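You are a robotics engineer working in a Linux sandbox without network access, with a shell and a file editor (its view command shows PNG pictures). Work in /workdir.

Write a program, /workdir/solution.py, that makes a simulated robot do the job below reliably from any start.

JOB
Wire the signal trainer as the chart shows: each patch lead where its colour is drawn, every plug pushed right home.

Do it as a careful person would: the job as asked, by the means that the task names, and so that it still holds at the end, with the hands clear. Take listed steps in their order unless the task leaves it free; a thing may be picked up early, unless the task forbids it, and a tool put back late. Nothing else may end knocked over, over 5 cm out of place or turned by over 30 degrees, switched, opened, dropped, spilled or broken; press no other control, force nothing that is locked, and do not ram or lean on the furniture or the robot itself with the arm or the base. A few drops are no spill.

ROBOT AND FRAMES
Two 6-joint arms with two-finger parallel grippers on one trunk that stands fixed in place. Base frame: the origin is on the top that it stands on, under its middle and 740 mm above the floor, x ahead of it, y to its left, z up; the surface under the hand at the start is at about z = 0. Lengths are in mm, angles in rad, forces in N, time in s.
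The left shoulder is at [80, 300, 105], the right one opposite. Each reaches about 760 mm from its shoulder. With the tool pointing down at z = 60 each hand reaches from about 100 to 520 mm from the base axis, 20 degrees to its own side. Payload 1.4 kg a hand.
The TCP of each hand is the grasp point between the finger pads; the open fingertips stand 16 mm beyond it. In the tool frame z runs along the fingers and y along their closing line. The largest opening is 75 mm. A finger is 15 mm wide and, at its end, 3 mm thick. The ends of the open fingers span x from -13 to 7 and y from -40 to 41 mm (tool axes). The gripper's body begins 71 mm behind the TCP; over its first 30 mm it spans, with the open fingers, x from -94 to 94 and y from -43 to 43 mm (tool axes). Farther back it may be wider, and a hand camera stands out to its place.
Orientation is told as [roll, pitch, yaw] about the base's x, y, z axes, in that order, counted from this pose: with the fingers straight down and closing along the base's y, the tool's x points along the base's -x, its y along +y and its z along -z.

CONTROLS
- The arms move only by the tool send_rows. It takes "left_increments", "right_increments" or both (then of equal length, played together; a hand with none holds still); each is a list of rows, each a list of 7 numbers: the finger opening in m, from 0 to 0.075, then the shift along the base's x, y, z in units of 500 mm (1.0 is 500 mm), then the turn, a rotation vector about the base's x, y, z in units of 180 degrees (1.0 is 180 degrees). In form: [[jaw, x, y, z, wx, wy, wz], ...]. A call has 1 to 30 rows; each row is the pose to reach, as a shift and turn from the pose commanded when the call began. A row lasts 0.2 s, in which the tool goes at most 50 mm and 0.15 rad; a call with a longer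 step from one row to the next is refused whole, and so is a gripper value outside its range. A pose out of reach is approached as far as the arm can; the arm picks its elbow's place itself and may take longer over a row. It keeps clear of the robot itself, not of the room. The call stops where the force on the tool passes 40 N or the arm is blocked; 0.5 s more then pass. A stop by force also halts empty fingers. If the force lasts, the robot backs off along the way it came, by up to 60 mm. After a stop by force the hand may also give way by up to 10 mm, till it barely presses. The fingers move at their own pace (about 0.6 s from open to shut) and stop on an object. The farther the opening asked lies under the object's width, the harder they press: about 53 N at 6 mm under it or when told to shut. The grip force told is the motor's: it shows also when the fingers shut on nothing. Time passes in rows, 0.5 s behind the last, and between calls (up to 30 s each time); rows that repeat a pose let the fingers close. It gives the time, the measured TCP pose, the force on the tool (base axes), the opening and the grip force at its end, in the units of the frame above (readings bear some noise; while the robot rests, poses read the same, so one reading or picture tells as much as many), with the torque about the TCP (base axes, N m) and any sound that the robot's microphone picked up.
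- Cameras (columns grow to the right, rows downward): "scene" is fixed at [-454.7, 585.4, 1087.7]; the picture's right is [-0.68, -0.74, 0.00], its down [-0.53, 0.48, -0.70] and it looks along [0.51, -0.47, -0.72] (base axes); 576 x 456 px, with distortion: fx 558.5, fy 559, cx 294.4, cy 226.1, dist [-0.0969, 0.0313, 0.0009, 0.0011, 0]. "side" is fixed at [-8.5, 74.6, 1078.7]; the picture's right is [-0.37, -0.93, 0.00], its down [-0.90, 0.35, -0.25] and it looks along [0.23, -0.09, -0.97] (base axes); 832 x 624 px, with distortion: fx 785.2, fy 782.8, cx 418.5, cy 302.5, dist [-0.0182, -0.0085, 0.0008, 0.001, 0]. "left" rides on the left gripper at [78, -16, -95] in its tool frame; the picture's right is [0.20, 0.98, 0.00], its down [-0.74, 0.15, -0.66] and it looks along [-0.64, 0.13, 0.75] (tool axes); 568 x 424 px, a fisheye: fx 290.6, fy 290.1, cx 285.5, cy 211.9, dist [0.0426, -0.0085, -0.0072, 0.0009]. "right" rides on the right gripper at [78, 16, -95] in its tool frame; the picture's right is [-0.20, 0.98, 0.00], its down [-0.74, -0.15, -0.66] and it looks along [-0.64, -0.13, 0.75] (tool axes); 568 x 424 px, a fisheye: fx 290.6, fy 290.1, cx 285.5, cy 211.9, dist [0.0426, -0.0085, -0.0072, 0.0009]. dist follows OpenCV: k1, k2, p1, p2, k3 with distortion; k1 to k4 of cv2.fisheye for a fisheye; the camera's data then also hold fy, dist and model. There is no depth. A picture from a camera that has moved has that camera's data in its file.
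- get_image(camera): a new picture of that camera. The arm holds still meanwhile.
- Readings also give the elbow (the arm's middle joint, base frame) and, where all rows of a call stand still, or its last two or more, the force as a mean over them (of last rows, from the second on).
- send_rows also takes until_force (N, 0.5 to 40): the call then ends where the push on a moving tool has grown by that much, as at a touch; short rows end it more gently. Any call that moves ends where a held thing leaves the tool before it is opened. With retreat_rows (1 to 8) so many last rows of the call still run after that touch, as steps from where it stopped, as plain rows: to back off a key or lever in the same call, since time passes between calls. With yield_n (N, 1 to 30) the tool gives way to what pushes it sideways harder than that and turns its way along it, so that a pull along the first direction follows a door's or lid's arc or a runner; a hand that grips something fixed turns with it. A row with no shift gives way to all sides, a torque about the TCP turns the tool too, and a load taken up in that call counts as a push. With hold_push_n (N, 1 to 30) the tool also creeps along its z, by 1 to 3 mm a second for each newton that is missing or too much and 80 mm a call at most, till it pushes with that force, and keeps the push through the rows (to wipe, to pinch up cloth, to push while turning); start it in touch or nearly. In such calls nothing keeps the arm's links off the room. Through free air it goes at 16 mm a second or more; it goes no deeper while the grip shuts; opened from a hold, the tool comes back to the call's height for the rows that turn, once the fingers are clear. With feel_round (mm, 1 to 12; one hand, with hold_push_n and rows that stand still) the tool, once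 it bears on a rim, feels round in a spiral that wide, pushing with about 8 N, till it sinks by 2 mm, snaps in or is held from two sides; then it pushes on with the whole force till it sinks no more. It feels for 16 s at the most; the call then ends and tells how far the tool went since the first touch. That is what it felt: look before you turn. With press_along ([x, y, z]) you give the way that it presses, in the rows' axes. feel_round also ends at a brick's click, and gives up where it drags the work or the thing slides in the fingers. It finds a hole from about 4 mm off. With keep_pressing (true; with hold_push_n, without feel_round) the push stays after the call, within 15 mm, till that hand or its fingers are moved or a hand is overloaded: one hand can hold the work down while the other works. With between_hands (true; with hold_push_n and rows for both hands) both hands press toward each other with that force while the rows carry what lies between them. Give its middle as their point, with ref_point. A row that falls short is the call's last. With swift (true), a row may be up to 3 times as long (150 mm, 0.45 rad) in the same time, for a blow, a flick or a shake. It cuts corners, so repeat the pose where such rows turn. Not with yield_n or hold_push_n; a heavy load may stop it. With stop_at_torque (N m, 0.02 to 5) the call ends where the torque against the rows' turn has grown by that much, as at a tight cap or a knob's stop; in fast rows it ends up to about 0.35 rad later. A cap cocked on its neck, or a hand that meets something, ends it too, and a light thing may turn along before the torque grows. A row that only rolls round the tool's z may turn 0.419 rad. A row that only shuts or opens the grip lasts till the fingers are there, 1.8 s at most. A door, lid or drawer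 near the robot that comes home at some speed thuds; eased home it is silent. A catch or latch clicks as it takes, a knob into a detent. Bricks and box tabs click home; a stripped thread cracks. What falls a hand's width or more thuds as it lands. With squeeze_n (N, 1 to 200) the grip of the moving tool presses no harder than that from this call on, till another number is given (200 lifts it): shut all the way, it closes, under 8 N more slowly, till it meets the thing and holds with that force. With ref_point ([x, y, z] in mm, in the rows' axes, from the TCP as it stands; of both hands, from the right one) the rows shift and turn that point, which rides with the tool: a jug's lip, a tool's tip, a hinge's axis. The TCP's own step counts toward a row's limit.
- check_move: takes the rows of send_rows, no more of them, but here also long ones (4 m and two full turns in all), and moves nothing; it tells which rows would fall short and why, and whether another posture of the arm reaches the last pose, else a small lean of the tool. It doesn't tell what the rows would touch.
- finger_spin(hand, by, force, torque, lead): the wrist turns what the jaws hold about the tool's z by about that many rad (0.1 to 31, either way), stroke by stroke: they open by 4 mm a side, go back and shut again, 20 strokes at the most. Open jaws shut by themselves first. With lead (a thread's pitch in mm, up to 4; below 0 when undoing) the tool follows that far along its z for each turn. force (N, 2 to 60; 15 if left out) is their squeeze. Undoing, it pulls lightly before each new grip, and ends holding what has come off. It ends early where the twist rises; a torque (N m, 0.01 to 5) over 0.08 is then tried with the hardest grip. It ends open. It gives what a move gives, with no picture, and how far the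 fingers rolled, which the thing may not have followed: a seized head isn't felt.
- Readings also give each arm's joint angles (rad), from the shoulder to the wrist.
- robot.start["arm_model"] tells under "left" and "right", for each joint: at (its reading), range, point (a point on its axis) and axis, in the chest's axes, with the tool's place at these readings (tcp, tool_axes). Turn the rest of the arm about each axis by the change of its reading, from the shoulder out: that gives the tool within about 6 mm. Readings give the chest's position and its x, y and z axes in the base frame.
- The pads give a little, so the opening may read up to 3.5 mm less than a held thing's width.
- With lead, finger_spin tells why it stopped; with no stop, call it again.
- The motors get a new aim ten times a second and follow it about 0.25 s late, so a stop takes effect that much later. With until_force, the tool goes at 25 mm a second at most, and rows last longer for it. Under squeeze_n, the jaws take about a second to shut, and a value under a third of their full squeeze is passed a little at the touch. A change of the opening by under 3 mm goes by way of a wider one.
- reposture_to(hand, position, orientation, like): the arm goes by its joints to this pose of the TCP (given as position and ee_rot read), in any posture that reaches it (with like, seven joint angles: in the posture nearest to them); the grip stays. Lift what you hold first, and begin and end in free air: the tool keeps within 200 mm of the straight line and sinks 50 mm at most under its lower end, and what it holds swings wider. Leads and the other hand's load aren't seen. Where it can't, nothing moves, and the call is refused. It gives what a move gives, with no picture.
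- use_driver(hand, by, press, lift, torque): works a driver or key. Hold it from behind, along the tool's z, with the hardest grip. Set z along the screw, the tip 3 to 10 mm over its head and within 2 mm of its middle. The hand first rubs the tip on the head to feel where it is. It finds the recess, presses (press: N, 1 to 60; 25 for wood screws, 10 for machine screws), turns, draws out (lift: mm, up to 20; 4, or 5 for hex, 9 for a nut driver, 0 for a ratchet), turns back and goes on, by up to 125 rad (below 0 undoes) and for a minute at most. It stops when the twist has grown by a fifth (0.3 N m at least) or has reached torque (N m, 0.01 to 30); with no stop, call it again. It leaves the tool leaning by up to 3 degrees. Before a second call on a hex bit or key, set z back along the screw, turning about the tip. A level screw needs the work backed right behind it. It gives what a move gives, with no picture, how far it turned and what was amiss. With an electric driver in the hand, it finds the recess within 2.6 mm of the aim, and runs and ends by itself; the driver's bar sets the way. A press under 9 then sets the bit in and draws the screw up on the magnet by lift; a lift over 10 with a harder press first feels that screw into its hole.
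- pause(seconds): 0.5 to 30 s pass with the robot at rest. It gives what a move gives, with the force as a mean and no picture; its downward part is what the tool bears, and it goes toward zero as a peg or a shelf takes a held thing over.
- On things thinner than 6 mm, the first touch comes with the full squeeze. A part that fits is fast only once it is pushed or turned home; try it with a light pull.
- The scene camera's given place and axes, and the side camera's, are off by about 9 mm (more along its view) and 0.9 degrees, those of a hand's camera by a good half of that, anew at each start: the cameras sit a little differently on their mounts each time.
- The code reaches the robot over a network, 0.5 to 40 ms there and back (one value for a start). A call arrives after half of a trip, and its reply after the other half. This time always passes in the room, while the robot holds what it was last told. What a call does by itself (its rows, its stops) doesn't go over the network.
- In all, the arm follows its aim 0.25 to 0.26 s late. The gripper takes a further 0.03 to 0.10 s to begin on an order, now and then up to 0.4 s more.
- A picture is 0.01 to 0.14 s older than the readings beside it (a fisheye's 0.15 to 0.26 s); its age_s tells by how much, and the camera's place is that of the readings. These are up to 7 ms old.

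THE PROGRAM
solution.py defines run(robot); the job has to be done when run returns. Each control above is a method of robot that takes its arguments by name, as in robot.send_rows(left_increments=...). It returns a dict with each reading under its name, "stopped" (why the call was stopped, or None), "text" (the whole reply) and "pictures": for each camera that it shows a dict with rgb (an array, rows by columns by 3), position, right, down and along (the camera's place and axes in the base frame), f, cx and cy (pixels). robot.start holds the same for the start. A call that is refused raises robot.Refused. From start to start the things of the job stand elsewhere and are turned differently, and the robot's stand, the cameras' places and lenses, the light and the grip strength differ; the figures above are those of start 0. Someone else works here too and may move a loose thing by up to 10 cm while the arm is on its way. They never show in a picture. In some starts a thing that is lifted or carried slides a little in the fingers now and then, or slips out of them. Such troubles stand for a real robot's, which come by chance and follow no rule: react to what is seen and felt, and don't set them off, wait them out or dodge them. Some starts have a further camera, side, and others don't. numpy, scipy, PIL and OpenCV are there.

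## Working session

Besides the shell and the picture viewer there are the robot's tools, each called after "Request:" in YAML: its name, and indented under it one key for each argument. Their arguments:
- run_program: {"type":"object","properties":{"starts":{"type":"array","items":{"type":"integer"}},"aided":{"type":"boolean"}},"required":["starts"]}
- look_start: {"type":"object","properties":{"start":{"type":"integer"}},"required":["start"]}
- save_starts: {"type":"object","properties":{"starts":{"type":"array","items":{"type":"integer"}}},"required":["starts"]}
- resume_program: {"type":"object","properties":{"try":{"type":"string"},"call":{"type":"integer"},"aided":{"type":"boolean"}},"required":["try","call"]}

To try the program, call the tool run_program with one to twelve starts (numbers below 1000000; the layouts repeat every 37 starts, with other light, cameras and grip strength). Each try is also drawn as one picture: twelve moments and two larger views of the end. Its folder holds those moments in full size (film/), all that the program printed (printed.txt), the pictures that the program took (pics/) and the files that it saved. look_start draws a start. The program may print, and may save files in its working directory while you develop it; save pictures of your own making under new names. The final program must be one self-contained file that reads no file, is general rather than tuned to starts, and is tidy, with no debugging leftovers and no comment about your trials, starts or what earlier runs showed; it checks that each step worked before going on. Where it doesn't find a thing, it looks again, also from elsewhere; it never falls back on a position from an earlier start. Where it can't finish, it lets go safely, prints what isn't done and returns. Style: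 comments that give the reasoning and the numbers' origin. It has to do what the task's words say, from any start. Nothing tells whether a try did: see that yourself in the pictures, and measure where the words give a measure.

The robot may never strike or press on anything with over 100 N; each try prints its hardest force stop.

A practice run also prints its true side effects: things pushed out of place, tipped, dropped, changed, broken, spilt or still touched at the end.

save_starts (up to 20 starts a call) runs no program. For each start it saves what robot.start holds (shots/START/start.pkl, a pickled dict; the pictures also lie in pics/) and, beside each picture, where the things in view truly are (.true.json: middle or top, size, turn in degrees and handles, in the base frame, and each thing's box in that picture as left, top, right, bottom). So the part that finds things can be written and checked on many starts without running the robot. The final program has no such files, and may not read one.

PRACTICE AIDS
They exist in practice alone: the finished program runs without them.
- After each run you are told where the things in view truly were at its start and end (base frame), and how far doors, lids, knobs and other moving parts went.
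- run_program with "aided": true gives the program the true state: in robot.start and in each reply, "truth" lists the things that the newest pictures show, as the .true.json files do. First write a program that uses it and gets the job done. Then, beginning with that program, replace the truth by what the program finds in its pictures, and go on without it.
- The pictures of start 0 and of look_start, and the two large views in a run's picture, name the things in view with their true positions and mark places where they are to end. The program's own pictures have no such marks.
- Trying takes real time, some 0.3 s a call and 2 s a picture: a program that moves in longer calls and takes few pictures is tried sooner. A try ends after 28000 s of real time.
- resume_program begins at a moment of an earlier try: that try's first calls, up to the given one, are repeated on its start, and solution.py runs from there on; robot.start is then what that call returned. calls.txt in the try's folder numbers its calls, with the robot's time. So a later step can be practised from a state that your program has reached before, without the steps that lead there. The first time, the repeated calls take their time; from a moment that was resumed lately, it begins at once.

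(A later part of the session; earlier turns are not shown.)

Request:
run_program:
  starts: [200,201,202,203,204,205,206,207,208,209,210,211]

```text
start 200: the program ran to its end; ended at 3025 s after 1945 calls; force stops 2, the hardest at 40 N; side effects: none; picture: runs/048_start200/film.png
truly, at the start (base frame, mm): red patch lead middle [140.0, -41.0, 3.0]; red banana plug middle [125.0, -143.0, 6.0], turned -93.0 degrees; red banana plug middle [165.0, -141.0, 6.0], turned -95.0 degrees; green patch lead middle [153.0, -671.0, 3.0]; green banana plug middle [202.0, -580.0, 6.0], turned -120.0 degrees; green banana plug middle [233.0, -605.0, 6.0], turned -129.0 degrees; yellow patch lead middle [314.0, -3.0, 3.0]; yellow banana plug middle [284.0, -102.0, 6.0], turned -80.0 degrees; yellow banana plug middle [324.0, -107.0, 6.0], turned -99.0 degrees; white patch lead middle [313.0, -626.0, 3.0]; white banana plug middle [295.0, -527.0, 6.0], turned -85.0 degrees; white banana plug middle [335.0, -524.0, 6.0], turned -89.0 degrees; blue patch lead middle [387.0, -29.0, 3.0]; blue banana plug middle [366.0, -130.0, 6.0], turned -94.0 degrees; blue banana plug middle [406.0, -130.0, 6.0], turned -86.0 degrees; black patch lead middle [350.0, -707.0, 3.0]
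truly, at the end (base frame, mm): red patch lead middle [303.0, -291.0, 113.0]; red banana plug middle [229.0, -315.0, 60.0], turned -140.0 degrees; red banana plug middle [298.0, -212.0, 60.0], turned 11.0 degrees; green patch lead middle [282.0, -369.0, 80.0]; green banana plug middle [229.0, -353.0, 60.0], turned 152.0 degrees; green banana plug middle [297.0, -282.0, 60.0], turned 15.0 degrees; yellow patch lead middle [286.0, -244.0, 82.0]; yellow banana plug middle [231.0, -220.0, 60.0], turned -59.0 degrees; yellow banana plug middle [296.0, -317.0, 60.0], turned -165.0 degrees; white patch lead middle [265.0, -455.0, 70.0]; white banana plug middle [295.0, -387.0, 60.0], turned 106.0 degrees; white banana plug middle [228.0, -410.0, 60.0], turned -107.0 degrees; blue patch lead middle [256.0, -354.0, 89.0]; blue banana plug middle [230.0, -258.0, 60.0], turned -62.0 degrees; blue banana plug middle [295.0, -421.0, 61.0], turned 135.0 degrees; black patch lead middle [270.0, -486.0, 61.0]
ping the socket clear
  816 s  blue lead: the plug did not go into socket COM 1
  881 s  taking a blue plug for COM 1 with the right hand
  925 s  blue lead: the plug was not gripped by its sides
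  945 s  laying a hemmed-in blue plug in the open
  981 s  taking a blue plug for COM 1 with the right hand
 1023 s  blue lead: the plug was not gripped by its body
 1053 s  laying the blue lead out anew
 1110 s  the blue plug is in MOTOR -
 1131 s  taking a blue plug for COM 1 with the right hand
 1191 s  the plug has snapped in but stands proud
 1195 s  sweeping the socket clear
 1239 s  sweeping the socket clear
 1283 s  sweeping the socket clear
 1330 s  blue lead: the plug did not go into socket COM 1
 1380 s  taking a blue plug for COM 1 with the right hand
 1454 s  the blue plug is in COM 1
 1474 s  taking a black plug for COM 2 with the right hand
 1523 s  the black plug is in COM 2
 1544 s  taking a black plug for LAMP - with the right hand
 1595 s  black lead: the plug turned in the fingers
 1636 s  taking a black plug for LAMP - with the right hand
 1733 s  sweeping the socket clear
 1819 s  sweeping the socket clear
 1855 s  black lead: the plug turned in the fingers
 1888 s  laying a hemmed-in black plug in the open
 1922 s  taking a black plug for LAMP - with the right hand
 1984 s  the black plug is in LAMP -
 1997 s  taking a white plug for OUT 3 with the right hand
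 2083 s  sweeping the socket clear
 2158 s  sweeping the socket clear
 2232 s  the white plug is in OUT 3
 2248 s  taking a white plug for LAMP + with the right hand
 2301 s  the white plug is in LAMP +
 2305 s  examining the plugs
 2396 s  the plug in COM 1 stands proud; seating it anew
 2419 s  sweeping the socket clear
 2489 s  the plug has snapped in but stands proud
 2496 s  sweeping the socket clear
 2533 s  the blue plug is in COM 1
 2536 s  the plug in LAMP - stands proud; seating it anew
 2557 s  sweeping the socket clear
 2569 s  black lead: the plug slipped from the fingers
 2575 s  the right hand is caught
 2581 s  the right hand is caught
 2696 s  laying a hemmed-in black plug in the open
 2766 s  taking a black plug for LAMP - with the right hand
 2774 s  black lead: the plug lies badly in the fingers
 2827 s  taking a black plug for LAMP - with the right hand
 2834 s  black lead: the plug was not gripped by its sides
 2868 s  examining the plugs
 2985 s  turning the blue plug in COM 1, whose cable lies on COM 1
 3025 s  not done: the plug in COM 1 was not seen right home

start 201: the program ran to its end; ended at 1617 s after 1021 calls; force stops 0; side effects: none; picture: runs/048_start201/film.png
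truly, at the start (base frame, mm): red patch lead middle [241.0, 287.0, 3.0]; red banana plug middle [222.0, 185.0, 6.0], turned -95.0 degrees; red banana plug middle [262.0, 186.0, 6.0], turned -97.0 degrees; green patch lead middle [261.0, -375.0, 3.0]; green banana plug middle [235.0, -275.0, 6.0], turned -72.0 degrees; green banana plug middle [273.0, -272.0, 6.0], turned -74.0 degrees; yellow patch lead middle [189.0, 172.0, 3.0]; yellow banana plug middle [204.0, 70.0, 6.0], turned -55.0 degrees; yellow banana plug middle [242.0, 83.0, 6.0], turned -74.0 degrees; white patch lead middle [306.0, -383.0, 4.0]; white banana plug middle [316.0, -278.0, 6.0], turned -3.0 degrees; white banana plug middle [352.0, -292.0, 6.0], turned -18.0 degrees; blue patch lead middle [424.0, 259.0, 3.0]; blue banana plug middle [392.0, 161.0, 6.0], turned -100.0 degrees; blue banana plug middle [431.0, 156.0, 6.0], turned -92.0 degrees; black patch lead middle [431.0, -398.0, 3.0]
truly, at the end (base frame, mm): red patch lead middle [395.0, -13.0, 87.0]; red banana plug middle [341.0, -30.0, 60.0], turned -65.0 degrees; red banana plug middle [408.0, 74.0, 60.0], turned 145.0 degrees; green patch lead middle [342.0, -7.0, 71.0]; green banana plug middle [408.0, 4.0, 60.0], turned -87.0 degrees; green banana plug middle [341.0, -68.0, 60.0], turned 118.0 degrees; yellow patch lead middle [398.0, 45.0, 116.0]; yellow banana plug middle [408.0, -31.0, 60.0], turned 9.0 degrees; yellow banana plug middle [341.0, 65.0, 60.0], turned 171.0 degrees; white patch lead middle [355.0, -164.0, 100.0]; white banana plug middle [341.0, -125.0, 60.0], turned 61.0 degrees; white banana plug middle [408.0, -101.0, 60.0], turned -19.0 degrees; blue patch lead middle [368.0, -78.0, 85.0]; blue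 banana plug middle [341.0, 26.0, 62.0], turned 103.0 degrees; blue banana plug middle [409.0, -136.0, 60.0], turned 67.0 degrees; black patch lead middle [376.0, -115.0, 78.0]
  101 s  the chart shows red: 24 V to SENSOR +; yellow: OUT 1 to MOTOR +; blue: COM 1 to MOTOR -; green: IN 2 to SENSOR -; white: OUT 3 to LAMP +; black: COM 2 to LAMP -
  128 s  taking a green plug for SENSOR - with the right hand
  232 s  the green plug is in SENSOR -
  259 s  taking a green plug for IN 2 with the right hand
  320 s  the green plug is in IN 2
  342 s  taking a red plug for 24 V with the left hand
  424 s  the red plug is in 24 V
  450 s  taking a red plug for SENSOR + with the left hand
  523 s  the red plug is in SENSOR +
  541 s  taking a yellow plug for MOTOR + with the left hand
  629 s  the yellow plug is in MOTOR +
  646 s  taking a yellow plug for OUT 1 with the left hand
  704 s  the yellow plug is in OUT 1
  719 s  taking a blue plug for MOTOR - with the left hand
  772 s  the blue plug is in MOTOR -
  807 s  taking a blue plug for COM 1 with the right hand
  851 s  blue lead: the cable holds the hand back
  860 s  the right hand is caught
  895 s  taking a blue plug for COM 1 with the right hand
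  960 s  the blue plug is in COM 1
  975 s  taking a black plug for COM 2 with the right hand
 1032 s  the black plug is in COM 2
 1055 s  taking a black plug for LAMP - with the right hand
 1103 s  the black plug is in LAMP -
 1126 s  taking a white plug for LAMP + with the right hand
 1199 s  the white plug is in LAMP +
 1224 s  taking a white plug for OUT 3 with the right hand
 1258 s  white lead: the plug turned in the fingers
 1291 s  taking a white plug for OUT 3 with the right hand
 1346 s  the white plug is in OUT 3
 1349 s  examining the plugs
 1424 s  the plug in MOTOR - stands proud; seating it anew
 1436 s  sweeping the socket clear
 1473 s  the blue plug is in MOTOR -
 1476 s  examining the plugs
 1494 s  turning the green plug in SENSOR -, whose cable lies on MOTOR -
 1530 s  the plug in MOTOR - stands proud; seating it anew
 1549 s  sweeping the socket clear
 1579 s  the blue plug is in MOTOR -
 1582 s  examining the plugs
 1618 s  all leads are plugged in as the chart shows

start 202: the program ran to its end; ended at 2072 s after 1324 calls; force stops 0; side effects: none; picture: runs/048_start202/film.png
truly, at the start (base frame, mm): red patch lead middle [288.0, -74.0, 3.0]; red banana plug middle [302.0, -177.0, 6.0], turned -76.0 degrees; red banana plug middle [340.0, -164.0, 6.0], turned -78.0 degrees; green patch lead middle [220.0, -688.0, 3.0]; green banana plug middle [254.0, -590.0, 6.0], turned -110.0 degrees; green banana plug middle [288.0, -610.0, 6.0], turned -119.0 degrees; yellow patch lead middle [425.0, -86.0, 3.0]; yellow banana plug middle [396.0, -185.0, 6.0], turned -80.0 degrees; yellow banana plug middle [436.0, -189.0, 6.0], turned -98.0 degrees; white patch lead middle [397.0, -753.0, 3.0]; white banana plug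 middle [362.0, -655.0, 6.0], turned -72.0 degrees; white banana plug middle [401.0, -650.0, 6.0], turned -81.0 degrees; blue patch lead middle [520.0, -107.0, 3.0]; blue banana plug middle [479.0, -202.0, 6.0], turned -106.0 degrees; blue banana plug middle [518.0, -210.0, 6.0], turned -97.0 degrees; black patch lead middle [495.0, -748.0, 3.0]
truly, at the end (base frame, mm): red patch lead middle [418.0, -305.0, 84.0]; red banana plug middle [377.0, -379.0, 60.0], turned -149.0 degrees; red banana plug middle [446.0, -278.0, 60.0], turned 4.0 degrees; green patch lead middle [392.0, -390.0, 75.0]; green banana plug middle [376.0, -417.0, 60.0], turned 157.0 degrees; green banana plug middle [444.0, -348.0, 60.0], turned 163.0 degrees; yellow patch lead middle [432.0, -307.0, 84.0]; yellow banana plug middle [379.0, -284.0, 60.0], turned -62.0 degrees; yellow banana plug middle [443.0, -383.0, 60.0], turned -168.0 degrees; white patch lead middle [428.0, -517.0, 118.0]; white banana plug middle [442.0, -453.0, 60.0], turned -82.0 degrees; white banana plug middle [374.0, -474.0, 60.0], turned 111.0 degrees; blue patch lead middle [388.0, -402.0, 101.0]; blue banana plug middle [378.0, -323.0, 60.0], turned -6.0 degrees; blue banana plug middle [441.0, -488.0, 60.0], turned 168.0 degrees; black patch lead middle [413.0, -551.0, 86.0]
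truly, parts that move: white spares box right side turns from 90 (shut) to 0 (open) degrees: -0 at the start, -0 to -0 on the way, -0 at the end
   54 s  the chart shows red: 24 V to SENSOR +; yellow: OUT 1 to MOTOR +; blue: COM 1 to MOTOR -; green: IN 2 to SENSOR -; white: OUT 3 to LAMP +; black: COM 2 to LAMP -
   79 s  taking a green plug for SENSOR - with the right hand
  128 s  the green plug is in SENSOR -
  155 s  taking a green plug for IN 2 with the right hand
  179 s  green lead: the plug was not gripped by its sides
  207 s  laying a hemmed-in green plug in the open
  231 s  the right hand is caught
  232 s  green lead: the right arm was held up on its way
  368 s  green lead: no loose green plug was found
  391 s  laying the green lead out anew
  445 s  the green plug is in SENSOR -
  484 s  taking a green plug for IN 2 with the right hand
  526 s  green lead: the plug slipped from the fingers
  568 s  taking a green plug for IN 2 with the right hand
  669 s  the green plug is in IN 2
  686 s  taking a yellow plug for MOTOR + with the right hand
  741 s  the yellow plug is in MOTOR +
  764 s  taking a yellow plug for OUT 1 with the right hand
  819 s  the yellow plug is in OUT 1
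  840 s  taking a red plug for 24 V with the right hand
  926 s  sweeping the socket clear
  974 s  the red plug is in 24 V
  994 s  taking a red plug for SENSOR + with the right hand
 1080 s  the red plug is in SENSOR +
 1099 s  taking a blue plug for MOTOR - with the right hand
 1155 s  the blue plug is in MOTOR -
 1180 s  taking a blue plug for COM 1 with the right hand
 1315 s  the blue plug is in COM 1
 1346 s  taking a black plug for COM 2 with the right hand
 1427 s  the black plug is in COM 2
 1544 s  black lead: no loose black plug was found
 1578 s  laying the black lead out anew
 1655 s  the black plug is in COM 2
 1673 s  taking a black plug for LAMP - with the right hand
 1744 s  the black plug is in LAMP -
 1758 s  taking a white plug for LAMP + with the right hand
 1855 s  the white plug is in LAMP +
 1910 s  taking a white plug for OUT 3 with the right hand
 1970 s  the white plug is in OUT 3
 1973 s  examining the plugs
 2072 s  all leads are plugged in as the chart shows

start 203: the program ran to its end; ended at 1452 s after 919 calls; force stops 0; side effects: none; picture: runs/048_start203/film.png
truly, at the start (base frame, mm): red patch lead middle [238.0, 268.0, 3.0]; red banana plug middle [228.0, 164.0, 6.0], turned -90.0 degrees; red banana plug middle [268.0, 168.0, 6.0], turned -92.0 degrees; green patch lead middle [277.0, -361.0, 3.0]; green banana plug middle [230.0, -269.0, 6.0], turned -65.0 degrees; green banana plug middle [269.0, -258.0, 6.0], turned -74.0 degrees; yellow patch lead middle [311.0, 253.0, 3.0]; yellow banana plug middle [332.0, 151.0, 6.0], turned -52.0 degrees; yellow banana plug middle [369.0, 167.0, 6.0], turned -71.0 degrees; white patch lead middle [374.0, -373.0, 3.0]; white banana plug middle [348.0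, -272.0, 6.0], turned -77.0 degrees; white banana plug middle [388.0, -270.0, 6.0], turned -86.0 degrees; blue patch lead middle [455.0, 260.0, 3.0]; blue banana plug middle [411.0, 166.0, 6.0], turned -107.0 degrees; blue banana plug middle [450.0, 157.0, 6.0], turned -99.0 degrees; black patch lead middle [441.0, -367.0, 3.0]
truly, at the end (base frame, mm): red patch lead middle [358.0, 22.0, 83.0]; red banana plug middle [351.0, -34.0, 60.0], turned -162.0 degrees; red banana plug middle [427.0, 63.0, 60.0], turned 151.0 degrees; green patch lead middle [352.0, 6.0, 80.0]; green banana plug middle [421.0, -7.0, 60.0], turned -94.0 degrees; green banana plug middle [347.0, -72.0, 60.0], turned -126.0 degrees; yellow patch lead middle [347.0, -13.0, 95.0]; yellow banana plug middle [360.0, 60.0, 60.0], turned 177.0 degrees; yellow banana plug middle [417.0, -42.0, 60.0], turned -87.0 degrees; white patch lead middle [394.0, -133.0, 149.0]; white banana plug middle [342.0, -129.0, 60.0], turned 60.0 degrees; white banana plug middle [411.0, -111.0, 60.0], turned -42.0 degrees; blue patch lead middle [411.0, -69.0, 86.0]; blue banana plug middle [356.0, 23.0, 60.0], turned 113.0 degrees; blue banana plug middle [408.0, -146.0, 60.0], turned 47.0 degrees; black patch lead middle [375.0, -122.0, 79.0]
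  104 s  the chart shows red: 24 V to SENSOR +; yellow: OUT 1 to MOTOR +; blue: COM 1 to MOTOR -; green: IN 2 to SENSOR -; white: OUT 3 to LAMP +; black: COM 2 to LAMP -
  129 s  taking a green plug for SENSOR - with the right hand
  180 s  the green plug is in SENSOR -
  206 s  taking a green plug for IN 2 with the right hand
  273 s  the green plug is in IN 2
  297 s  taking a red plug for 24 V with the left hand
  377 s  the red plug is in 24 V
  393 s  taking a red plug for SENSOR + with the left hand
  448 s  the red plug is in SENSOR +
  462 s  taking a yellow plug for MOTOR + with the left hand
  517 s  the yellow plug is in MOTOR +
  534 s  taking a yellow plug for OUT 1 with the left hand
  622 s  sweeping the socket clear
  712 s  sweeping the socket clear
  765 s  the yellow plug is in OUT 1
  783 s  taking a blue plug for MOTOR - with the left hand
  839 s  the blue plug is in MOTOR -
  869 s  taking a blue plug for COM 1 with the right hand
  907 s  blue lead: the cable holds the hand back
  951 s  taking a blue plug for COM 1 with the right hand
 1020 s  the blue plug is in COM 1
 1034 s  taking a black plug for COM 2 with the right hand
 1078 s  the black plug is in COM 2
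 1105 s  taking a black plug for LAMP - with the right hand
 1160 s  the black plug is in LAMP -
 1179 s  taking a white plug for LAMP + with the right hand
 1243 s  the white plug is in LAMP +
 1263 s  taking a white plug for OUT 3 with the right hand
 1343 s  the white plug is in OUT 3
 1346 s  examining the plugs
 1452 s  all leads are plugged in as the chart shows

start 204: the program ran to its end; ended at 1855 s after 1190 calls; force stops 1, the hardest at 40 N; side effects: none; picture: runs/048_start204/film.png
truly, at the start (base frame, mm): red patch lead middle [115.0, -81.0, 3.0]; red banana plug middle [89.0, -181.0, 6.0], turned -99.0 degrees; red banana plug middle [129.0, -183.0, 6.0], turned -101.0 degrees; green patch lead middle [71.0, -556.0, 3.0]; green banana plug middle [93.0, -455.0, 6.0], turned -104.0 degrees; green banana plug middle [130.0, -471.0, 6.0], turned -113.0 degrees; yellow patch lead middle [281.0, -25.0, 3.0]; yellow banana plug middle [287.0, -129.0, 6.0], turned -60.0 degrees; yellow banana plug middle [326.0, -119.0, 6.0], turned -79.0 degrees; white patch lead middle [248.0, -678.0, 3.0]; white banana plug middle [261.0, -575.0, 6.0], turned -99.0 degrees; white banana plug middle [299.0, -588.0, 6.0], turned -108.0 degrees; blue patch lead middle [389.0, -14.0, 3.0]; blue banana plug middle [369.0, -116.0, 6.0], turned -93.0 degrees; blue banana plug middle [409.0, -116.0, 6.0], turned -85.0 degrees; black patch lead middle [401.0, -543.0, 3.0]
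truly, at the end (base frame, mm): red patch lead middle [279.0, -297.0, 90.0]; red banana plug middle [231.0, -346.0, 60.0], turned -151.0 degrees; red banana plug middle [298.0, -243.0, 60.0], turned 57.0 degrees; green patch lead middle [239.0, -317.0, 83.0]; green banana plug middle [298.0, -312.0, 60.0], turned -15.0 degrees; green banana plug middle [231.0, -384.0, 60.0], turned 76.0 degrees; yellow patch lead middle [289.0, -277.0, 77.0]; yellow banana plug middle [231.0, -251.0, 60.0], turned -114.0 degrees; yellow banana plug middle [298.0, -347.0, 60.0], turned -163.0 degrees; white patch lead middle [273.0, -489.0, 105.0]; white banana plug middle [231.0, -441.0, 60.0], turned 119.0 degrees; white banana plug middle [298.0, -417.0, 60.0], turned 14.0 degrees; blue patch lead middle [298.0, -363.0, 88.0]; blue banana plug middle [231.0, -289.0, 60.0], turned 57.0 degrees; blue banana plug middle [298.0, -452.0, 60.0], turned -80.0 degrees; black patch lead middle [249.0, -445.0, 76.0]
   63 s  the chart shows red: 24 V to SENSOR +; yellow: OUT 1 to MOTOR +; blue: COM 1 to MOTOR -; green: IN 2 to SENSOR -; white: OUT 3 to LAMP +; black: COM 2 to LAMP -
   93 s  taking a green plug for SENSOR - with the right hand
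  158 s  the green plug is in SENSOR -
  182 s  taking a green plug for IN 2 with the right hand
  239 s  the green plug is in IN 2
  254 s  taking a yellow plug for MOTOR + with the right hand
  310 s  the yellow plug is in MOTOR +
  329 s  taking a yellow plug for OUT 1 with the right hand
  412 s  the yellow plug is in OUT 1
  429 s  taking a red plug for 24 V with the right hand
  475 s  the red plug is in 24 V
  495 s  taking a red plug for SENSOR + with the right hand
  576 s  the red plug is in SENSOR +
  595 s  taking a blue plug for MOTOR - with the right hand
  647 s  the blue plug is in MOTOR -
  665 s  taking a blue plug for COM 1 with the right hand
  752 s  the blue plug is in COM 1
  788 s  taking a black plug for COM 2 with the right hand
  837 s  the black plug is in COM 2
  862 s  taking a black plug for LAMP - with the right hand
  922 s  the black plug is in LAMP -
  937 s  taking a white plug for LAMP + with the right hand
 1004 s  the white plug is in LAMP +
 1021 s  taking a white plug for OUT 3 with the right hand
 1074 s  the white plug is in OUT 3
 1078 s  examining the plugs
 1199 s  the plug in 24 V stands proud; seating it anew
 1214 s  sweeping the socket clear
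 1301 s  sweeping the socket clear
 1313 s  red lead: the plug turned in the fingers
 1331 s  the plug in OUT 3 stands proud; seating it anew
 1346 s  sweeping the socket clear
 1370 s  the plug has snapped in but stands proud
 1376 s  sweeping the socket clear
 1425 s  sweeping the socket clear
 1467 s  the white plug is in OUT 3
 1484 s  laying a hemmed-in red plug in the open
 1508 s  laying a hemmed-in red plug in the open
 1537 s  taking a red plug for 24 V with the right hand
 1618 s  the red plug is in 24 V
 1622 s  examining the plugs
 1732 s  turning the yellow plug in MOTOR +, whose cable lies on 24 V
 1767 s  the plug in 24 V stands proud; seating it anew
 1780 s  sweeping the socket clear
 1812 s  the red plug is in 24 V
 1816 s  examining the plugs
 1855 s  all leads are plugged in as the chart shows

start 205: the program ran to its end; ended at 2519 s after 1587 calls; force stops 1, the hardest at 40 N; side effects: none; picture: runs/048_start205/film.png
truly, at the start (base frame, mm): red patch lead middle [264.0, -166.0, 3.0]; red banana plug middle [245.0, -268.0, 6.0], turned -95.0 degrees; red banana plug middle [285.0, -268.0, 6.0], turned -97.0 degrees; green patch lead middle [172.0, -594.0, 3.0]; green banana plug middle [161.0, -491.0, 6.0], turned -86.0 degrees; green banana plug middle [201.0, -495.0, 6.0], turned -95.0 degrees; yellow patch lead middle [417.0, -32.0, 3.0]; yellow banana plug middle [382.0, -129.0, 6.0], turned -84.0 degrees; yellow banana plug middle [421.0, -136.0, 6.0], turned -102.0 degrees; white patch lead middle [342.0, -649.0, 3.0]; white banana plug middle [365.0, -548.0, 6.0], turned -105.0 degrees; white banana plug middle [401.0, -564.0, 6.0], turned -114.0 degrees; blue patch lead middle [495.0, -24.0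, 3.0]; blue banana plug middle [467.0, -123.0, 6.0], turned -98.0 degrees; blue banana plug middle [507.0, -126.0, 6.0], turned -90.0 degrees; black patch lead middle [512.0, -691.0, 3.0]
truly, at the end (base frame, mm): red patch lead middle [436.0, -268.0, 81.0]; red banana plug middle [465.0, -218.0, 60.0], turned -140.0 degrees; red banana plug middle [390.0, -316.0, 60.0], turned -53.0 degrees; green patch lead middle [445.0, -296.0, 78.0]; green banana plug middle [460.0, -287.0, 60.0], turned 6.0 degrees; green banana plug middle [387.0, -353.0, 60.0], turned 166.0 degrees; yellow patch lead middle [417.0, -274.0, 72.0]; yellow banana plug middle [457.0, -322.0, 60.0], turned 152.0 degrees; yellow banana plug middle [398.0, -221.0, 60.0], turned -51.0 degrees; white patch lead middle [428.0, -403.0, 90.0]; white banana plug middle [383.0, -410.0, 60.0], turned 114.0 degrees; white banana plug middle [451.0, -392.0, 60.0], turned 176.0 degrees; blue patch lead middle [457.0, -332.0, 89.0]; blue banana plug middle [395.0, -259.0, 60.0], turned 53.0 degrees; blue banana plug middle [449.0, -427.0, 60.0], turned -134.0 degrees; black patch lead middle [434.0, -431.0, 76.0]
ug for OUT 1 with the right hand
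  383 s  yellow lead: the plug was not gripped by its sides
  414 s  laying a hemmed-in yellow plug in the open
  441 s  taking a yellow plug for OUT 1 with the right hand
  536 s  sweeping the socket clear
  567 s  yellow lead: the plug turned in the fingers
  606 s  laying a hemmed-in yellow plug in the open
  635 s  laying a hemmed-in yellow plug in the open
  662 s  laying a hemmed-in yellow plug in the open
  691 s  yellow lead: the yellow plug lies where the hands cannot take it
  730 s  laying the yellow lead out anew
  816 s  the yellow plug is in MOTOR +
  832 s  taking a yellow plug for OUT 1 with the right hand
  864 s  yellow lead: the plug slipped from the fingers
  906 s  taking a yellow plug for OUT 1 with the right hand
 1014 s  the plug has snapped in but stands proud
 1022 s  sweeping the socket clear
 1050 s  the plug has snapped in but stands proud
 1055 s  sweeping the socket clear
 1088 s  the yellow plug is in OUT 1
 1106 s  taking a red plug for SENSOR + with the right hand
 1164 s  the red plug is in SENSOR +
 1211 s  taking a red plug for 24 V with the right hand
 1236 s  red lead: the plug does not show after turning it
 1275 s  laying a hemmed-in red plug in the open
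 1303 s  taking a red plug for 24 V with the right hand
 1372 s  the red plug is in 24 V
 1387 s  taking a blue plug for MOTOR - with the right hand
 1447 s  the blue plug is in MOTOR -
 1475 s  taking a blue plug for COM 1 with the right hand
 1487 s  blue lead: the plug was not gripped by its body
 1521 s  taking a blue plug for COM 1 with the right hand
 1575 s  the blue plug is in COM 1
 1587 s  taking a black plug for COM 2 with the right hand
 1644 s  the black plug is in COM 2
 1692 s  laying a hemmed-in black plug in the open
 1724 s  taking a black plug for LAMP - with the right hand
 1774 s  the black plug is in LAMP -
 1785 s  laying a hemmed-in white plug in the open
 1833 s  taking a white plug for LAMP + with the right hand
 1884 s  the white plug is in LAMP +
 1912 s  taking a white plug for OUT 3 with the right hand
 1985 s  sweeping the socket clear
 2036 s  sweeping the socket clear
 2106 s  sweeping the socket clear
 2153 s  white lead: the plug did not go into socket OUT 3
 2198 s  turning the black plug in COM 2, whose cable lies on OUT 3
 2269 s  taking a white plug for OUT 3 with the right hand
 2373 s  the white plug is in OUT 3
 2376 s  examining the plugs
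 2519 s  all leads are plugged in as the chart shows

start 206: the program ran to its end; ended at 1803 s after 1062 calls; force stops 0; side effects: none; picture: runs/048_start206/film.png
truly, at the start (base frame, mm): red patch lead middle [170.0, 234.0, 3.0]; red banana plug middle [97.0, 161.0, 6.0], turned -130.0 degrees; red banana plug middle [130.0, 139.0, 6.0], turned -132.0 degrees; green patch lead middle [186.0, -322.0, 3.0]; green banana plug middle [144.0, -227.0, 6.0], turned -68.0 degrees; green banana plug middle [183.0, -219.0, 6.0], turned -77.0 degrees; yellow patch lead middle [273.0, 334.0, 3.0]; yellow banana plug middle [266.0, 231.0, 6.0], turned -67.0 degrees; yellow banana plug middle [306.0, 236.0, 6.0], turned -86.0 degrees; white patch lead middle [337.0, -338.0, 3.0]; white banana plug middle [292.0, -241.0, 6.0], turned -79.0 degrees; white banana plug middle [330.0, -239.0, 6.0], turned 80.0 degrees; blue patch lead middle [354.0, 338.0, 3.0]; blue banana plug middle [387.0, 240.0, 6.0], turned -64.0 degrees; blue banana plug middle [421.0, 260.0, 6.0], turned -56.0 degrees; black patch lead middle [383.0, -304.0, 4.0]
truly, at the end (base frame, mm): red patch lead middle [241.0, 89.0, 74.0]; red banana plug middle [267.0, 17.0, 60.0], turned 86.0 degrees; red banana plug middle [310.0, 133.0, 60.0], turned 149.0 degrees; green patch lead middle [275.0, 47.0, 82.0]; green banana plug middle [325.0, 64.0, 60.0], turned -89.0 degrees; green banana plug middle [275.0, -20.0, 60.0], turned 54.0 degrees; yellow patch lead middle [277.0, 35.0, 81.0]; yellow banana plug middle [247.0, 110.0, 60.0], turned -175.0 degrees; yellow banana plug middle [333.0, 30.0, 60.0], turned 102.0 degrees; white patch lead middle [354.0, -56.0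, 87.0]; white banana plug middle [288.0, -75.0, 60.0], turned 153.0 degrees; white banana plug middle [348.0, -38.0, 60.0], turned -169.0 degrees; blue patch lead middle [288.0, -16.0, 129.0]; blue banana plug middle [255.0, 73.0, 61.0], turned -2.0 degrees; blue banana plug middle [355.0, -72.0, 60.0], turned 173.0 degrees; black patch lead middle [342.0, -85.0, 106.0]
  113 s  the chart shows red: 24 V to SENSOR +; yellow: OUT 1 to MOTOR +; blue: COM 1 to MOTOR -; green: IN 2 to SENSOR -; white: OUT 3 to LAMP +; black: COM 2 to LAMP -
  158 s  the right hand is caught
  164 s  green lead: the right arm was held up on its way
  187 s  taking a green plug for SENSOR - with the right hand
  268 s  the green plug is in SENSOR -
  288 s  taking a green plug for IN 2 with the right hand
  362 s  the green plug is in IN 2
  390 s  taking a red plug for 24 V with the left hand
  468 s  the red plug is in 24 V
  484 s  taking a red plug for SENSOR + with the left hand
  564 s  the red plug is in SENSOR +
  581 s  taking a yellow plug for MOTOR + with the left hand
  637 s  the yellow plug is in MOTOR +
  655 s  taking a yellow plug for OUT 1 with the left hand
  710 s  the yellow plug is in OUT 1
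  727 s  taking a blue plug for MOTOR - with the left hand
  789 s  the blue plug is in MOTOR -
  811 s  taking a blue plug for COM 1 with the left hand
  871 s  the blue plug is in COM 1
  895 s  taking a black plug for COM 2 with the right hand
  965 s  the black plug is in COM 2
 1034 s  taking a black plug for LAMP - with the right hand
 1128 s  sweeping the socket clear
 1206 s  sweeping the socket clear
 1255 s  the black plug is in LAMP -
 1316 s  taking a white plug for LAMP + with the right hand
 1320 s  white lead: the fingers came down on something
 1369 s  taking a white plug for LAMP + with the right hand
 1372 s  white lead: the fingers came down on something
 1392 s  laying a hemmed-in white plug in the open
 1422 s  taking a white plug for LAMP + with the right hand
 1478 s  the white plug is in LAMP +
 1497 s  laying a hemmed-in white plug in the open
 1510 s  white lead: the fingers came down on something
 1540 s  laying a hemmed-in white plug in the open
 1570 s  taking a white plug for OUT 3 with the right hand
 1626 s  the white plug is in OUT 3
 1629 s  examining the plugs
 1698 s  the right hand is caught
 1803 s  all leads are plugged in as the chart shows

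start 207: the program ran to its end; ended at 1797 s after 1129 calls; force stops 0; side effects: none; picture: runs/048_start207/film.png
truly, at the start (base frame, mm): red patch lead middle [301.0, 289.0, 3.0]; red banana plug middle [249.0, 199.0, 6.0], turned -115.0 degrees; red banana plug middle [286.0, 186.0, 6.0], turned -117.0 degrees; green patch lead middle [253.0, -357.0, 3.0]; green banana plug middle [236.0, -255.0, 6.0], turned -83.0 degrees; green banana plug middle [276.0, -257.0, 6.0], turned -92.0 degrees; yellow patch lead middle [446.0, 174.0, 4.0]; yellow banana plug middle [422.0, 74.0, 6.0], turned -76.0 degrees; yellow banana plug middle [462.0, 74.0, 6.0], turned -91.0 degrees; white patch lead middle [354.0, -380.0, 4.0]; white banana plug middle [321.0, -279.0, 6.0], turned -128.0 degrees; white banana plug middle [355.0, -281.0, 6.0], turned 142.0 degrees; blue patch lead middle [534.0, 264.0, 3.0]; blue banana plug middle [461.0, 191.0, 6.0], turned -127.0 degrees; blue banana plug middle [494.0, 169.0, 6.0], turned -119.0 degrees; black patch lead middle [403.0, -368.0, 4.0]
truly, at the end (base frame, mm): red patch lead middle [257.0, 24.0, 75.0]; red banana plug middle [260.0, -38.0, 60.0], turned -165.0 degrees; red banana plug middle [313.0, 74.0, 60.0], turned 144.0 degrees; green patch lead middle [258.0, -14.0, 82.0]; green banana plug middle [322.0, 4.0, 60.0], turned -127.0 degrees; green banana plug middle [265.0, -76.0, 60.0], turned 17.0 degrees; yellow patch lead middle [253.0, -8.0, 86.0]; yellow banana plug middle [327.0, -30.0, 60.0], turned 106.0 degrees; yellow banana plug middle [248.0, 56.0, 60.0], turned -92.0 degrees; white patch lead middle [319.0, -109.0, 156.0]; white banana plug middle [273.0, -132.0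, 60.0], turned 131.0 degrees; white banana plug middle [336.0, -100.0, 60.0], turned 177.0 degrees; blue patch lead middle [299.0, -66.0, 89.0]; blue banana plug middle [253.0, 19.0, 60.0], turned -12.0 degrees; blue banana plug middle [341.0, -134.0, 60.0], turned 83.0 degrees; black patch lead middle [302.0, -133.0, 81.0]
  120 s  the chart shows red: 24 V to SENSOR +; yellow: OUT 1 to MOTOR +; blue: COM 1 to MOTOR -; green: IN 2 to SENSOR -; white: OUT 3 to LAMP +; black: COM 2 to LAMP -
  146 s  taking a green plug for SENSOR - with the right hand
  214 s  the green plug is in SENSOR -
  255 s  laying a hemmed-in green plug in the open
  292 s  taking a green plug for IN 2 with the right hand
  368 s  the green plug is in IN 2
  390 s  taking a red plug for 24 V with the left hand
  454 s  the red plug is in 24 V
  473 s  taking a red plug for SENSOR + with the left hand
  542 s  the red plug is in SENSOR +
  555 s  taking a yellow plug for OUT 1 with the left hand
  616 s  the yellow plug is in OUT 1
  638 s  taking a yellow plug for MOTOR + with the left hand
  698 s  the plug has snapped in but stands proud
  702 s  sweeping the socket clear
  732 s  the plug has snapped in but stands proud
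  736 s  sweeping the socket clear
  778 s  the yellow plug is in MOTOR +
  798 s  taking a blue plug for MOTOR - with the left hand
  875 s  sweeping the socket clear
  910 s  the blue plug is in MOTOR -
  942 s  laying a hemmed-in blue plug in the open
  978 s  the right hand is caught
  995 s  laying a hemmed-in blue plug in the open
 1085 s  taking a blue plug for COM 1 with the left hand
 1148 s  the plug has snapped in but stands proud
 1154 s  sweeping the socket clear
 1184 s  the blue plug is in COM 1
 1212 s  taking a black plug for COM 2 with the right hand
 1260 s  the black plug is in COM 2
 1281 s  taking a black plug for LAMP - with the right hand
 1340 s  the black plug is in LAMP -
 1354 s  taking a white plug for LAMP + with the right hand
 1441 s  the white plug is in LAMP +
 1528 s  taking a white plug for OUT 3 with the right hand
 1591 s  the white plug is in OUT 3
 1594 s  examining the plugs
 1732 s  the plug in MOTOR + stands proud; seating it anew
 1746 s  sweeping the socket clear
 1783 s  the yellow plug is in MOTOR +
 1787 s  examining the plugs
 1797 s  all leads are plugged in as the chart shows

start 208: the program ran to its end; ended at 1499 s after 1018 calls; force stops 0; side effects: none; picture: runs/048_start208/film.png
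truly, at the start (base frame, mm): red patch lead middle [154.0, 212.0, 3.0]; red banana plug middle [178.0, 111.0, 6.0], turned -71.0 degrees; red banana plug middle [215.0, 128.0, 6.0], turned -73.0 degrees; green patch lead middle [202.0, -370.0, 3.0]; green banana plug middle [243.0, -274.0, 6.0], turned -115.0 degrees; green banana plug middle [276.0, -297.0, 6.0], turned -124.0 degrees; yellow patch lead middle [298.0, 281.0, 3.0]; yellow banana plug middle [324.0, 181.0, 6.0], turned -49.0 degrees; yellow banana plug middle [360.0, 198.0, 6.0], turned -68.0 degrees; white patch lead middle [376.0, -394.0, 3.0]; white banana plug middle [343.0, -296.0, 6.0], turned -73.0 degrees; white banana plug middle [383.0, -291.0, 6.0], turned -82.0 degrees; blue patch lead middle [431.0, 240.0, 3.0]; blue banana plug middle [415.0, 138.0, 6.0], turned -91.0 degrees; blue banana plug middle [455.0, 140.0, 6.0], turned -82.0 degrees; black patch lead middle [437.0, -354.0, 3.0]
truly, at the end (base frame, mm): red patch lead middle [324.0, 6.0, 86.0]; red banana plug middle [288.0, -44.0, 60.0], turned -176.0 degrees; red banana plug middle [352.0, 62.0, 60.0], turned -47.0 degrees; green patch lead middle [287.0, -20.0, 78.0]; green banana plug middle [289.0, -82.0, 60.0], turned -5.0 degrees; green banana plug middle [354.0, -9.0, 60.0], turned -40.0 degrees; yellow patch lead middle [300.0, -31.0, 83.0]; yellow banana plug middle [286.0, 51.0, 60.0], turned 175.0 degrees; yellow banana plug middle [355.0, -43.0, 60.0], turned 90.0 degrees; white patch lead middle [340.0, -172.0, 137.0]; white banana plug middle [290.0, -139.0, 60.0], turned 126.0 degrees; white banana plug middle [357.0, -113.0, 60.0], turned 73.0 degrees; blue patch lead middle [317.0, -83.0, 89.0];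 blue banana plug middle [287.0, 13.0, 60.0], turned -9.0 degrees; blue banana plug middle [357.0, -149.0, 60.0], turned -42.0 degrees; black patch lead middle [294.0, -131.0, 78.0]
  104 s  the chart shows red: 24 V to SENSOR +; yellow: OUT 1 to MOTOR +; blue: COM 1 to MOTOR -; green: IN 2 to SENSOR -; white: OUT 3 to LAMP +; black: COM 2 to LAMP -
  126 s  taking a green plug for SENSOR - with the right hand
  196 s  the green plug is in SENSOR -
  220 s  taking a green plug for IN 2 with the right hand
  267 s  the green plug is in IN 2
  289 s  taking a red plug for 24 V with the left hand
  298 s  the left hand is caught
  299 s  red lead: the left arm was held up on its way
  333 s  taking a red plug for 24 V with the left hand
  337 s  red lead: the fingers came down on something
  340 s  the left hand is caught
  342 s  the left hand is caught
  344 s  the left hand is caught
  346 s  the left hand is caught
  348 s  the left hand is caught
  350 s  the left hand is caught
  352 s  the left hand is caught
  354 s  the left hand is caught
  356 s  the left hand is caught
  357 s  the left hand is caught
  359 s  the left hand is caught
  378 s  taking a red plug for 24 V with the left hand
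  387 s  the left hand is caught
  388 s  red lead: the left arm was held up on its way
  393 s  the left hand is caught
  409 s  laying a hemmed-in red plug in the open
  436 s  taking a red plug for SENSOR + with the left hand
  440 s  red lead: the fingers came down on something
  458 s  taking a red plug for SENSOR + with the left hand
  541 s  the red plug is in SENSOR +
  566 s  taking a red plug for 24 V with the left hand
  592 s  red lead: the plug does not show after turning it
  622 s  taking a red plug for 24 V with the left hand
  700 s  the red plug is in 24 V
  714 s  taking a yellow plug for MOTOR + with the left hand
  762 s  the yellow plug is in MOTOR +
  778 s  taking a yellow plug for OUT 1 with the left hand
  826 s  the yellow plug is in OUT 1
  842 s  taking a blue plug for MOTOR - with the left hand
  891 s  the blue plug is in MOTOR -
  921 s  the right hand is caught
  944 s  taking a blue plug for COM 1 with the right hand
 1011 s  the blue plug is in COM 1
 1030 s  taking a black plug for COM 2 with the right hand
 1086 s  the black plug is in COM 2
 1110 s  taking a black plug for LAMP - with the right hand
 1175 s  the black plug is in LAMP -
 1199 s  taking a white plug for LAMP + with the right hand
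 1249 s  the white plug is in LAMP +
 1267 s  taking a white plug for OUT 3 with the right hand
 1348 s  the white plug is in OUT 3
 1351 s  examining the plugs
 1499 s  all leads are plugged in as the chart shows

start 209: the program ran to its end; ended at 1439 s after 954 calls; force stops 0; side effects: none; picture: runs/048_start209/film.png
truly, at the start (base frame, mm): red patch lead middle [100.0, -99.0, 3.0]; red banana plug middle [142.0, -194.0, 6.0], turned -61.0 degrees; red banana plug middle [175.0, -171.0, 6.0], turned -63.0 degrees; green patch lead middle [136.0, -548.0, 3.0]; green banana plug middle [118.0, -446.0, 6.0], turned -81.0 degrees; green banana plug middle [158.0, -447.0, 6.0], turned -90.0 degrees; yellow patch lead middle [326.0, 24.0, 3.0]; yellow banana plug middle [289.0, -72.0, 6.0], turned -85.0 degrees; yellow banana plug middle [328.0, -79.0, 6.0], turned -103.0 degrees; white patch lead middle [342.0, -599.0, 4.0]; white banana plug middle [285.0, -513.0, 6.0], turned 47.0 degrees; white banana plug middle [324.0, -496.0, 6.0], turned -4.0 degrees; blue patch lead middle [384.0, 8.0, 3.0]; blue banana plug middle [370.0, -94.0, 6.0], turned -90.0 degrees; blue banana plug middle [410.0, -92.0, 6.0], turned -82.0 degrees; black patch lead middle [358.0, -630.0, 4.0]
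truly, at the end (base frame, mm): red patch lead middle [359.0, -234.0, 84.0]; red banana plug middle [351.0, -162.0, 60.0], turned -159.0 degrees; red banana plug middle [287.0, -268.0, 60.0], turned 16.0 degrees; green patch lead middle [348.0, -253.0, 79.0]; green banana plug middle [353.0, -232.0, 60.0], turned 11.0 degrees; green banana plug middle [288.0, -306.0, 60.0], turned 150.0 degrees; yellow patch lead middle [282.0, -236.0, 79.0]; yellow banana plug middle [284.0, -173.0, 60.0], turned 27.0 degrees; yellow banana plug middle [354.0, -267.0, 60.0], turned -159.0 degrees; white patch lead middle [364.0, -325.0, 81.0]; white banana plug middle [290.0, -363.0, 60.0], turned 36.0 degrees; white banana plug middle [356.0, -337.0, 60.0], turned 112.0 degrees; blue patch lead middle [362.0, -267.0, 87.0]; blue banana plug middle [286.0, -211.0, 60.0], turned 59.0 degrees; blue banana plug middle [357.0, -372.0, 60.0], turned 26.0 degrees; black patch lead middle [318.0, -404.0, 71.0]
   66 s  the chart shows red: 24 V to SENSOR +; yellow: OUT 1 to MOTOR +; blue: COM 1 to MOTOR -; green: IN 2 to SENSOR -; white: OUT 3 to LAMP +; black: COM 2 to LAMP -
   87 s  taking a green plug for SENSOR - with the right hand
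  159 s  the green plug is in SENSOR -
  179 s  taking a green plug for IN 2 with the right hand
  231 s  the green plug is in IN 2
  245 s  taking a yellow plug for MOTOR + with the right hand
  287 s  the yellow plug is in MOTOR +
  325 s  taking a yellow plug for OUT 1 with the right hand
  334 s  yellow lead: the plug lies badly in the fingers
  382 s  taking a yellow plug for OUT 1 with the right hand
  444 s  the yellow plug is in OUT 1
  465 s  taking a red plug for SENSOR + with the right hand
  515 s  the red plug is in SENSOR +
  528 s  laying a hemmed-in red plug in the open
  568 s  taking a red plug for 24 V with the right hand
  626 s  the red plug is in 24 V
  640 s  taking a blue plug for MOTOR - with the right hand
  687 s  the blue plug is in MOTOR -
  702 s  taking a blue plug for COM 1 with the right hand
  753 s  the blue plug is in COM 1
  770 s  taking a black plug for COM 2 with the right hand
  817 s  the black plug is in COM 2
  896 s  black lead: no loose black plug was found
  918 s  laying the black lead out anew
  983 s  the black plug is in COM 2
 1005 s  taking a black plug for LAMP - with the right hand
 1070 s  the black plug is in LAMP -
 1096 s  taking a white plug for LAMP + with the right hand
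 1100 s  white lead: the fingers came down on something
 1117 s  laying a hemmed-in white plug in the open
 1151 s  taking a white plug for LAMP + with the right hand
 1195 s  the white plug is in LAMP +
 1205 s  laying a hemmed-in white plug in the open
 1242 s  taking a white plug for OUT 3 with the right hand
 1304 s  the white plug is in OUT 3
 1307 s  examining the plugs
 1439 s  all leads are plugged in as the chart shows

start 210: the program ran to its end; ended at 1619 s after 1007 calls; force stops 0; side effects: none; picture: runs/048_start210/film.png
truly, at the start (base frame, mm): red patch lead middle [172.0, -236.0, 3.0]; red banana plug middle [212.0, -331.0, 6.0], turned -62.0 degrees; red banana plug middle [246.0, -309.0, 6.0], turned -64.0 degrees; green patch lead middle [210.0, -642.0, 3.0]; green banana plug middle [215.0, -538.0, 6.0], turned -94.0 degrees; green banana plug middle [254.0, -548.0, 6.0], turned -104.0 degrees; yellow patch lead middle [380.0, -61.0, 3.0]; yellow banana plug middle [364.0, -163.0, 6.0], turned -73.0 degrees; yellow banana plug middle [404.0, -162.0, 6.0], turned -91.0 degrees; white patch lead middle [348.0, -707.0, 3.0]; white banana plug middle [366.0, -605.0, 6.0], turned -102.0 degrees; white banana plug middle [403.0, -620.0, 6.0], turned -111.0 degrees; blue patch lead middle [446.0, -75.0, 3.0]; blue banana plug middle [440.0, -178.0, 6.0], turned -85.0 degrees; blue banana plug middle [480.0, -173.0, 6.0], turned -77.0 degrees; black patch lead middle [488.0, -720.0, 3.0]
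truly, at the end (base frame, mm): red patch lead middle [442.0, -292.0, 81.0]; red banana plug middle [482.0, -278.0, 60.0], turned 5.0 degrees; red banana plug middle [402.0, -372.0, 60.0], turned 167.0 degrees; green patch lead middle [465.0, -415.0, 80.0]; green banana plug middle [473.0, -347.0, 60.0], turned 174.0 degrees; green banana plug middle [396.0, -409.0, 60.0], turned 150.0 degrees; yellow patch lead middle [486.0, -308.0, 94.0]; yellow banana plug middle [468.0, -382.0, 60.0], turned -34.0 degrees; yellow banana plug middle [415.0, -278.0, 60.0], turned 18.0 degrees; white patch lead middle [428.0, -515.0, 127.0]; white banana plug middle [389.0, -466.0, 60.0], turned 113.0 degrees; white banana plug middle [459.0, -452.0, 60.0], turned 51.0 degrees; blue patch lead middle [457.0, -431.0, 87.0]; blue banana plug middle [409.0, -315.0, 60.0], turned 62.0 degrees; blue banana plug middle [454.0, -486.0, 60.0], turned -54.0 degrees; black patch lead middle [423.0, -529.0, 75.0]
   52 s  the chart shows red: 24 V to SENSOR +; yellow: OUT 1 to MOTOR +; blue: COM 1 to MOTOR -; green: IN 2 to SENSOR -; white: OUT 3 to LAMP +; black: COM 2 to LAMP -
   75 s  taking a green plug for SENSOR - with the right hand
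  129 s  the green plug is in SENSOR -
  148 s  taking a green plug for IN 2 with the right hand
  207 s  the green plug is in IN 2
  224 s  taking a yellow plug for MOTOR + with the right hand
  282 s  the yellow plug is in MOTOR +
  300 s  taking a yellow plug for OUT 1 with the right hand
  359 s  the yellow plug is in OUT 1
  378 s  taking a red plug for SENSOR + with the right hand
  430 s  the red plug is in SENSOR +
  448 s  taking a red plug for 24 V with the right hand
  502 s  the red plug is in 24 V
  518 s  taking a blue plug for MOTOR - with the right hand
  574 s  the blue plug is in MOTOR -
  592 s  taking a blue plug for COM 1 with the right hand
  647 s  the blue plug is in COM 1
  664 s  laying a hemmed-in black plug in the open
  691 s  taking a black plug for LAMP - with the right hand
  740 s  the black plug is in LAMP -
  780 s  taking a black plug for COM 2 with the right hand
  806 s  black lead: the plug was not gripped by its sides
  836 s  taking a black plug for COM 2 with the right hand
  841 s  black lead: the fingers came down on something
  864 s  taking a black plug for COM 2 with the right hand
  973 s  sweeping the socket clear
 1032 s  the black plug is in COM 2
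 1050 s  taking a white plug for LAMP + with the right hand
 1096 s  the white plug is in LAMP +
 1137 s  taking a white plug for OUT 3 with the right hand
 1231 s  sweeping the socket clear
 1324 s  sweeping the socket clear
 1425 s  sweeping the socket clear
 1438 s  white lead: the plug did not go into socket OUT 3
 1471 s  taking a white plug for OUT 3 with the right hand
 1527 s  the white plug is in OUT 3
 1530 s  examining the plugs
 1618 s  all leads are plugged in as the chart shows

start 211: the program ran to its end; ended at 1204 s after 768 calls; force stops 0; side effects: none; picture: runs/048_start211/film.png
truly, at the start (base frame, mm): red patch lead middle [235.0, -23.0, 3.0]; red banana plug middle [204.0, -122.0, 6.0], turned -102.0 degrees; red banana plug middle [244.0, -127.0, 6.0], turned -104.0 degrees; green patch lead middle [197.0, -677.0, 3.0]; green banana plug middle [221.0, -576.0, 6.0], turned -105.0 degrees; green banana plug middle [257.0, -593.0, 6.0], turned -114.0 degrees; yellow patch lead middle [311.0, -35.0, 3.0]; yellow banana plug middle [301.0, -138.0, 6.0], turned -69.0 degrees; yellow banana plug middle [340.0, -135.0, 6.0], turned -88.0 degrees; white patch lead middle [357.0, -667.0, 3.0]; white banana plug middle [343.0, -564.0, 6.0], turned -84.0 degrees; white banana plug middle [383.0, -567.0, 6.0], turned -93.0 degrees; blue patch lead middle [431.0, -49.0, 3.0]; blue banana plug middle [395.0, -146.0, 6.0], turned -103.0 degrees; blue banana plug middle [434.0, -152.0, 6.0], turned -95.0 degrees; black patch lead middle [457.0, -578.0, 3.0]
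truly, at the end (base frame, mm): red patch lead middle [305.0, -263.0, 86.0]; red banana plug middle [274.0, -337.0, 60.0], turned -155.0 degrees; red banana plug middle [344.0, -235.0, 60.0], turned 14.0 degrees; green patch lead middle [275.0, -344.0, 83.0]; green banana plug middle [273.0, -375.0, 60.0], turned 149.0 degrees; green banana plug middle [342.0, -305.0, 60.0], turned 2.0 degrees; yellow patch lead middle [336.0, -267.0, 88.0]; yellow banana plug middle [277.0, -242.0, 60.0], turned -56.0 degrees; yellow banana plug middle [341.0, -340.0, 60.0], turned -166.0 degrees; white patch lead middle [291.0, -479.0, 99.0]; white banana plug middle [271.0, -432.0, 60.0], turned 118.0 degrees; white banana plug middle [339.0, -411.0, 60.0], turned 19.0 degrees; blue patch lead middle [287.0, -378.0, 85.0]; blue banana plug middle [276.0, -280.0, 60.0], turned 81.0 degrees; blue banana plug middle [338.0, -445.0, 60.0], turned -8.0 degrees; black patch lead middle [275.0, -503.0, 93.0]
   66 s  the chart shows red: 24 V to SENSOR +; yellow: OUT 1 to MOTOR +; blue: COM 1 to MOTOR -; green: IN 2 to SENSOR -; white: OUT 3 to LAMP +; black: COM 2 to LAMP -
   92 s  taking a green plug for SENSOR - with the right hand
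  139 s  the green plug is in SENSOR -
  177 s  taking a green plug for IN 2 with the right hand
  228 s  the green plug is in IN 2
  244 s  taking a yellow plug for MOTOR + with the right hand
  296 s  the yellow plug is in MOTOR +
  316 s  taking a yellow plug for OUT 1 with the right hand
  373 s  the yellow plug is in OUT 1
  391 s  taking a red plug for 24 V with the right hand
  486 s  sweeping the socket clear
  526 s  the red plug is in 24 V
  543 s  taking a red plug for SENSOR + with the right hand
  594 s  the red plug is in SENSOR +
  612 s  taking a blue plug for MOTOR - with the right hand
  676 s  the blue plug is in MOTOR -
  693 s  taking a blue plug for COM 1 with the right hand
  752 s  the blue plug is in COM 1
  774 s  taking a black plug for COM 2 with the right hand
  844 s  the black plug is in COM 2
  869 s  taking a black plug for LAMP - with the right hand
  924 s  the black plug is in LAMP -
  940 s  taking a white plug for LAMP + with the right hand
 1020 s  the white plug is in LAMP +
 1037 s  taking a white plug for OUT 3 with the right hand
 1092 s  the white plug is in OUT 3
 1096 s  examining the plugs
 1204 s  all leads are plugged in as the chart shows
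```

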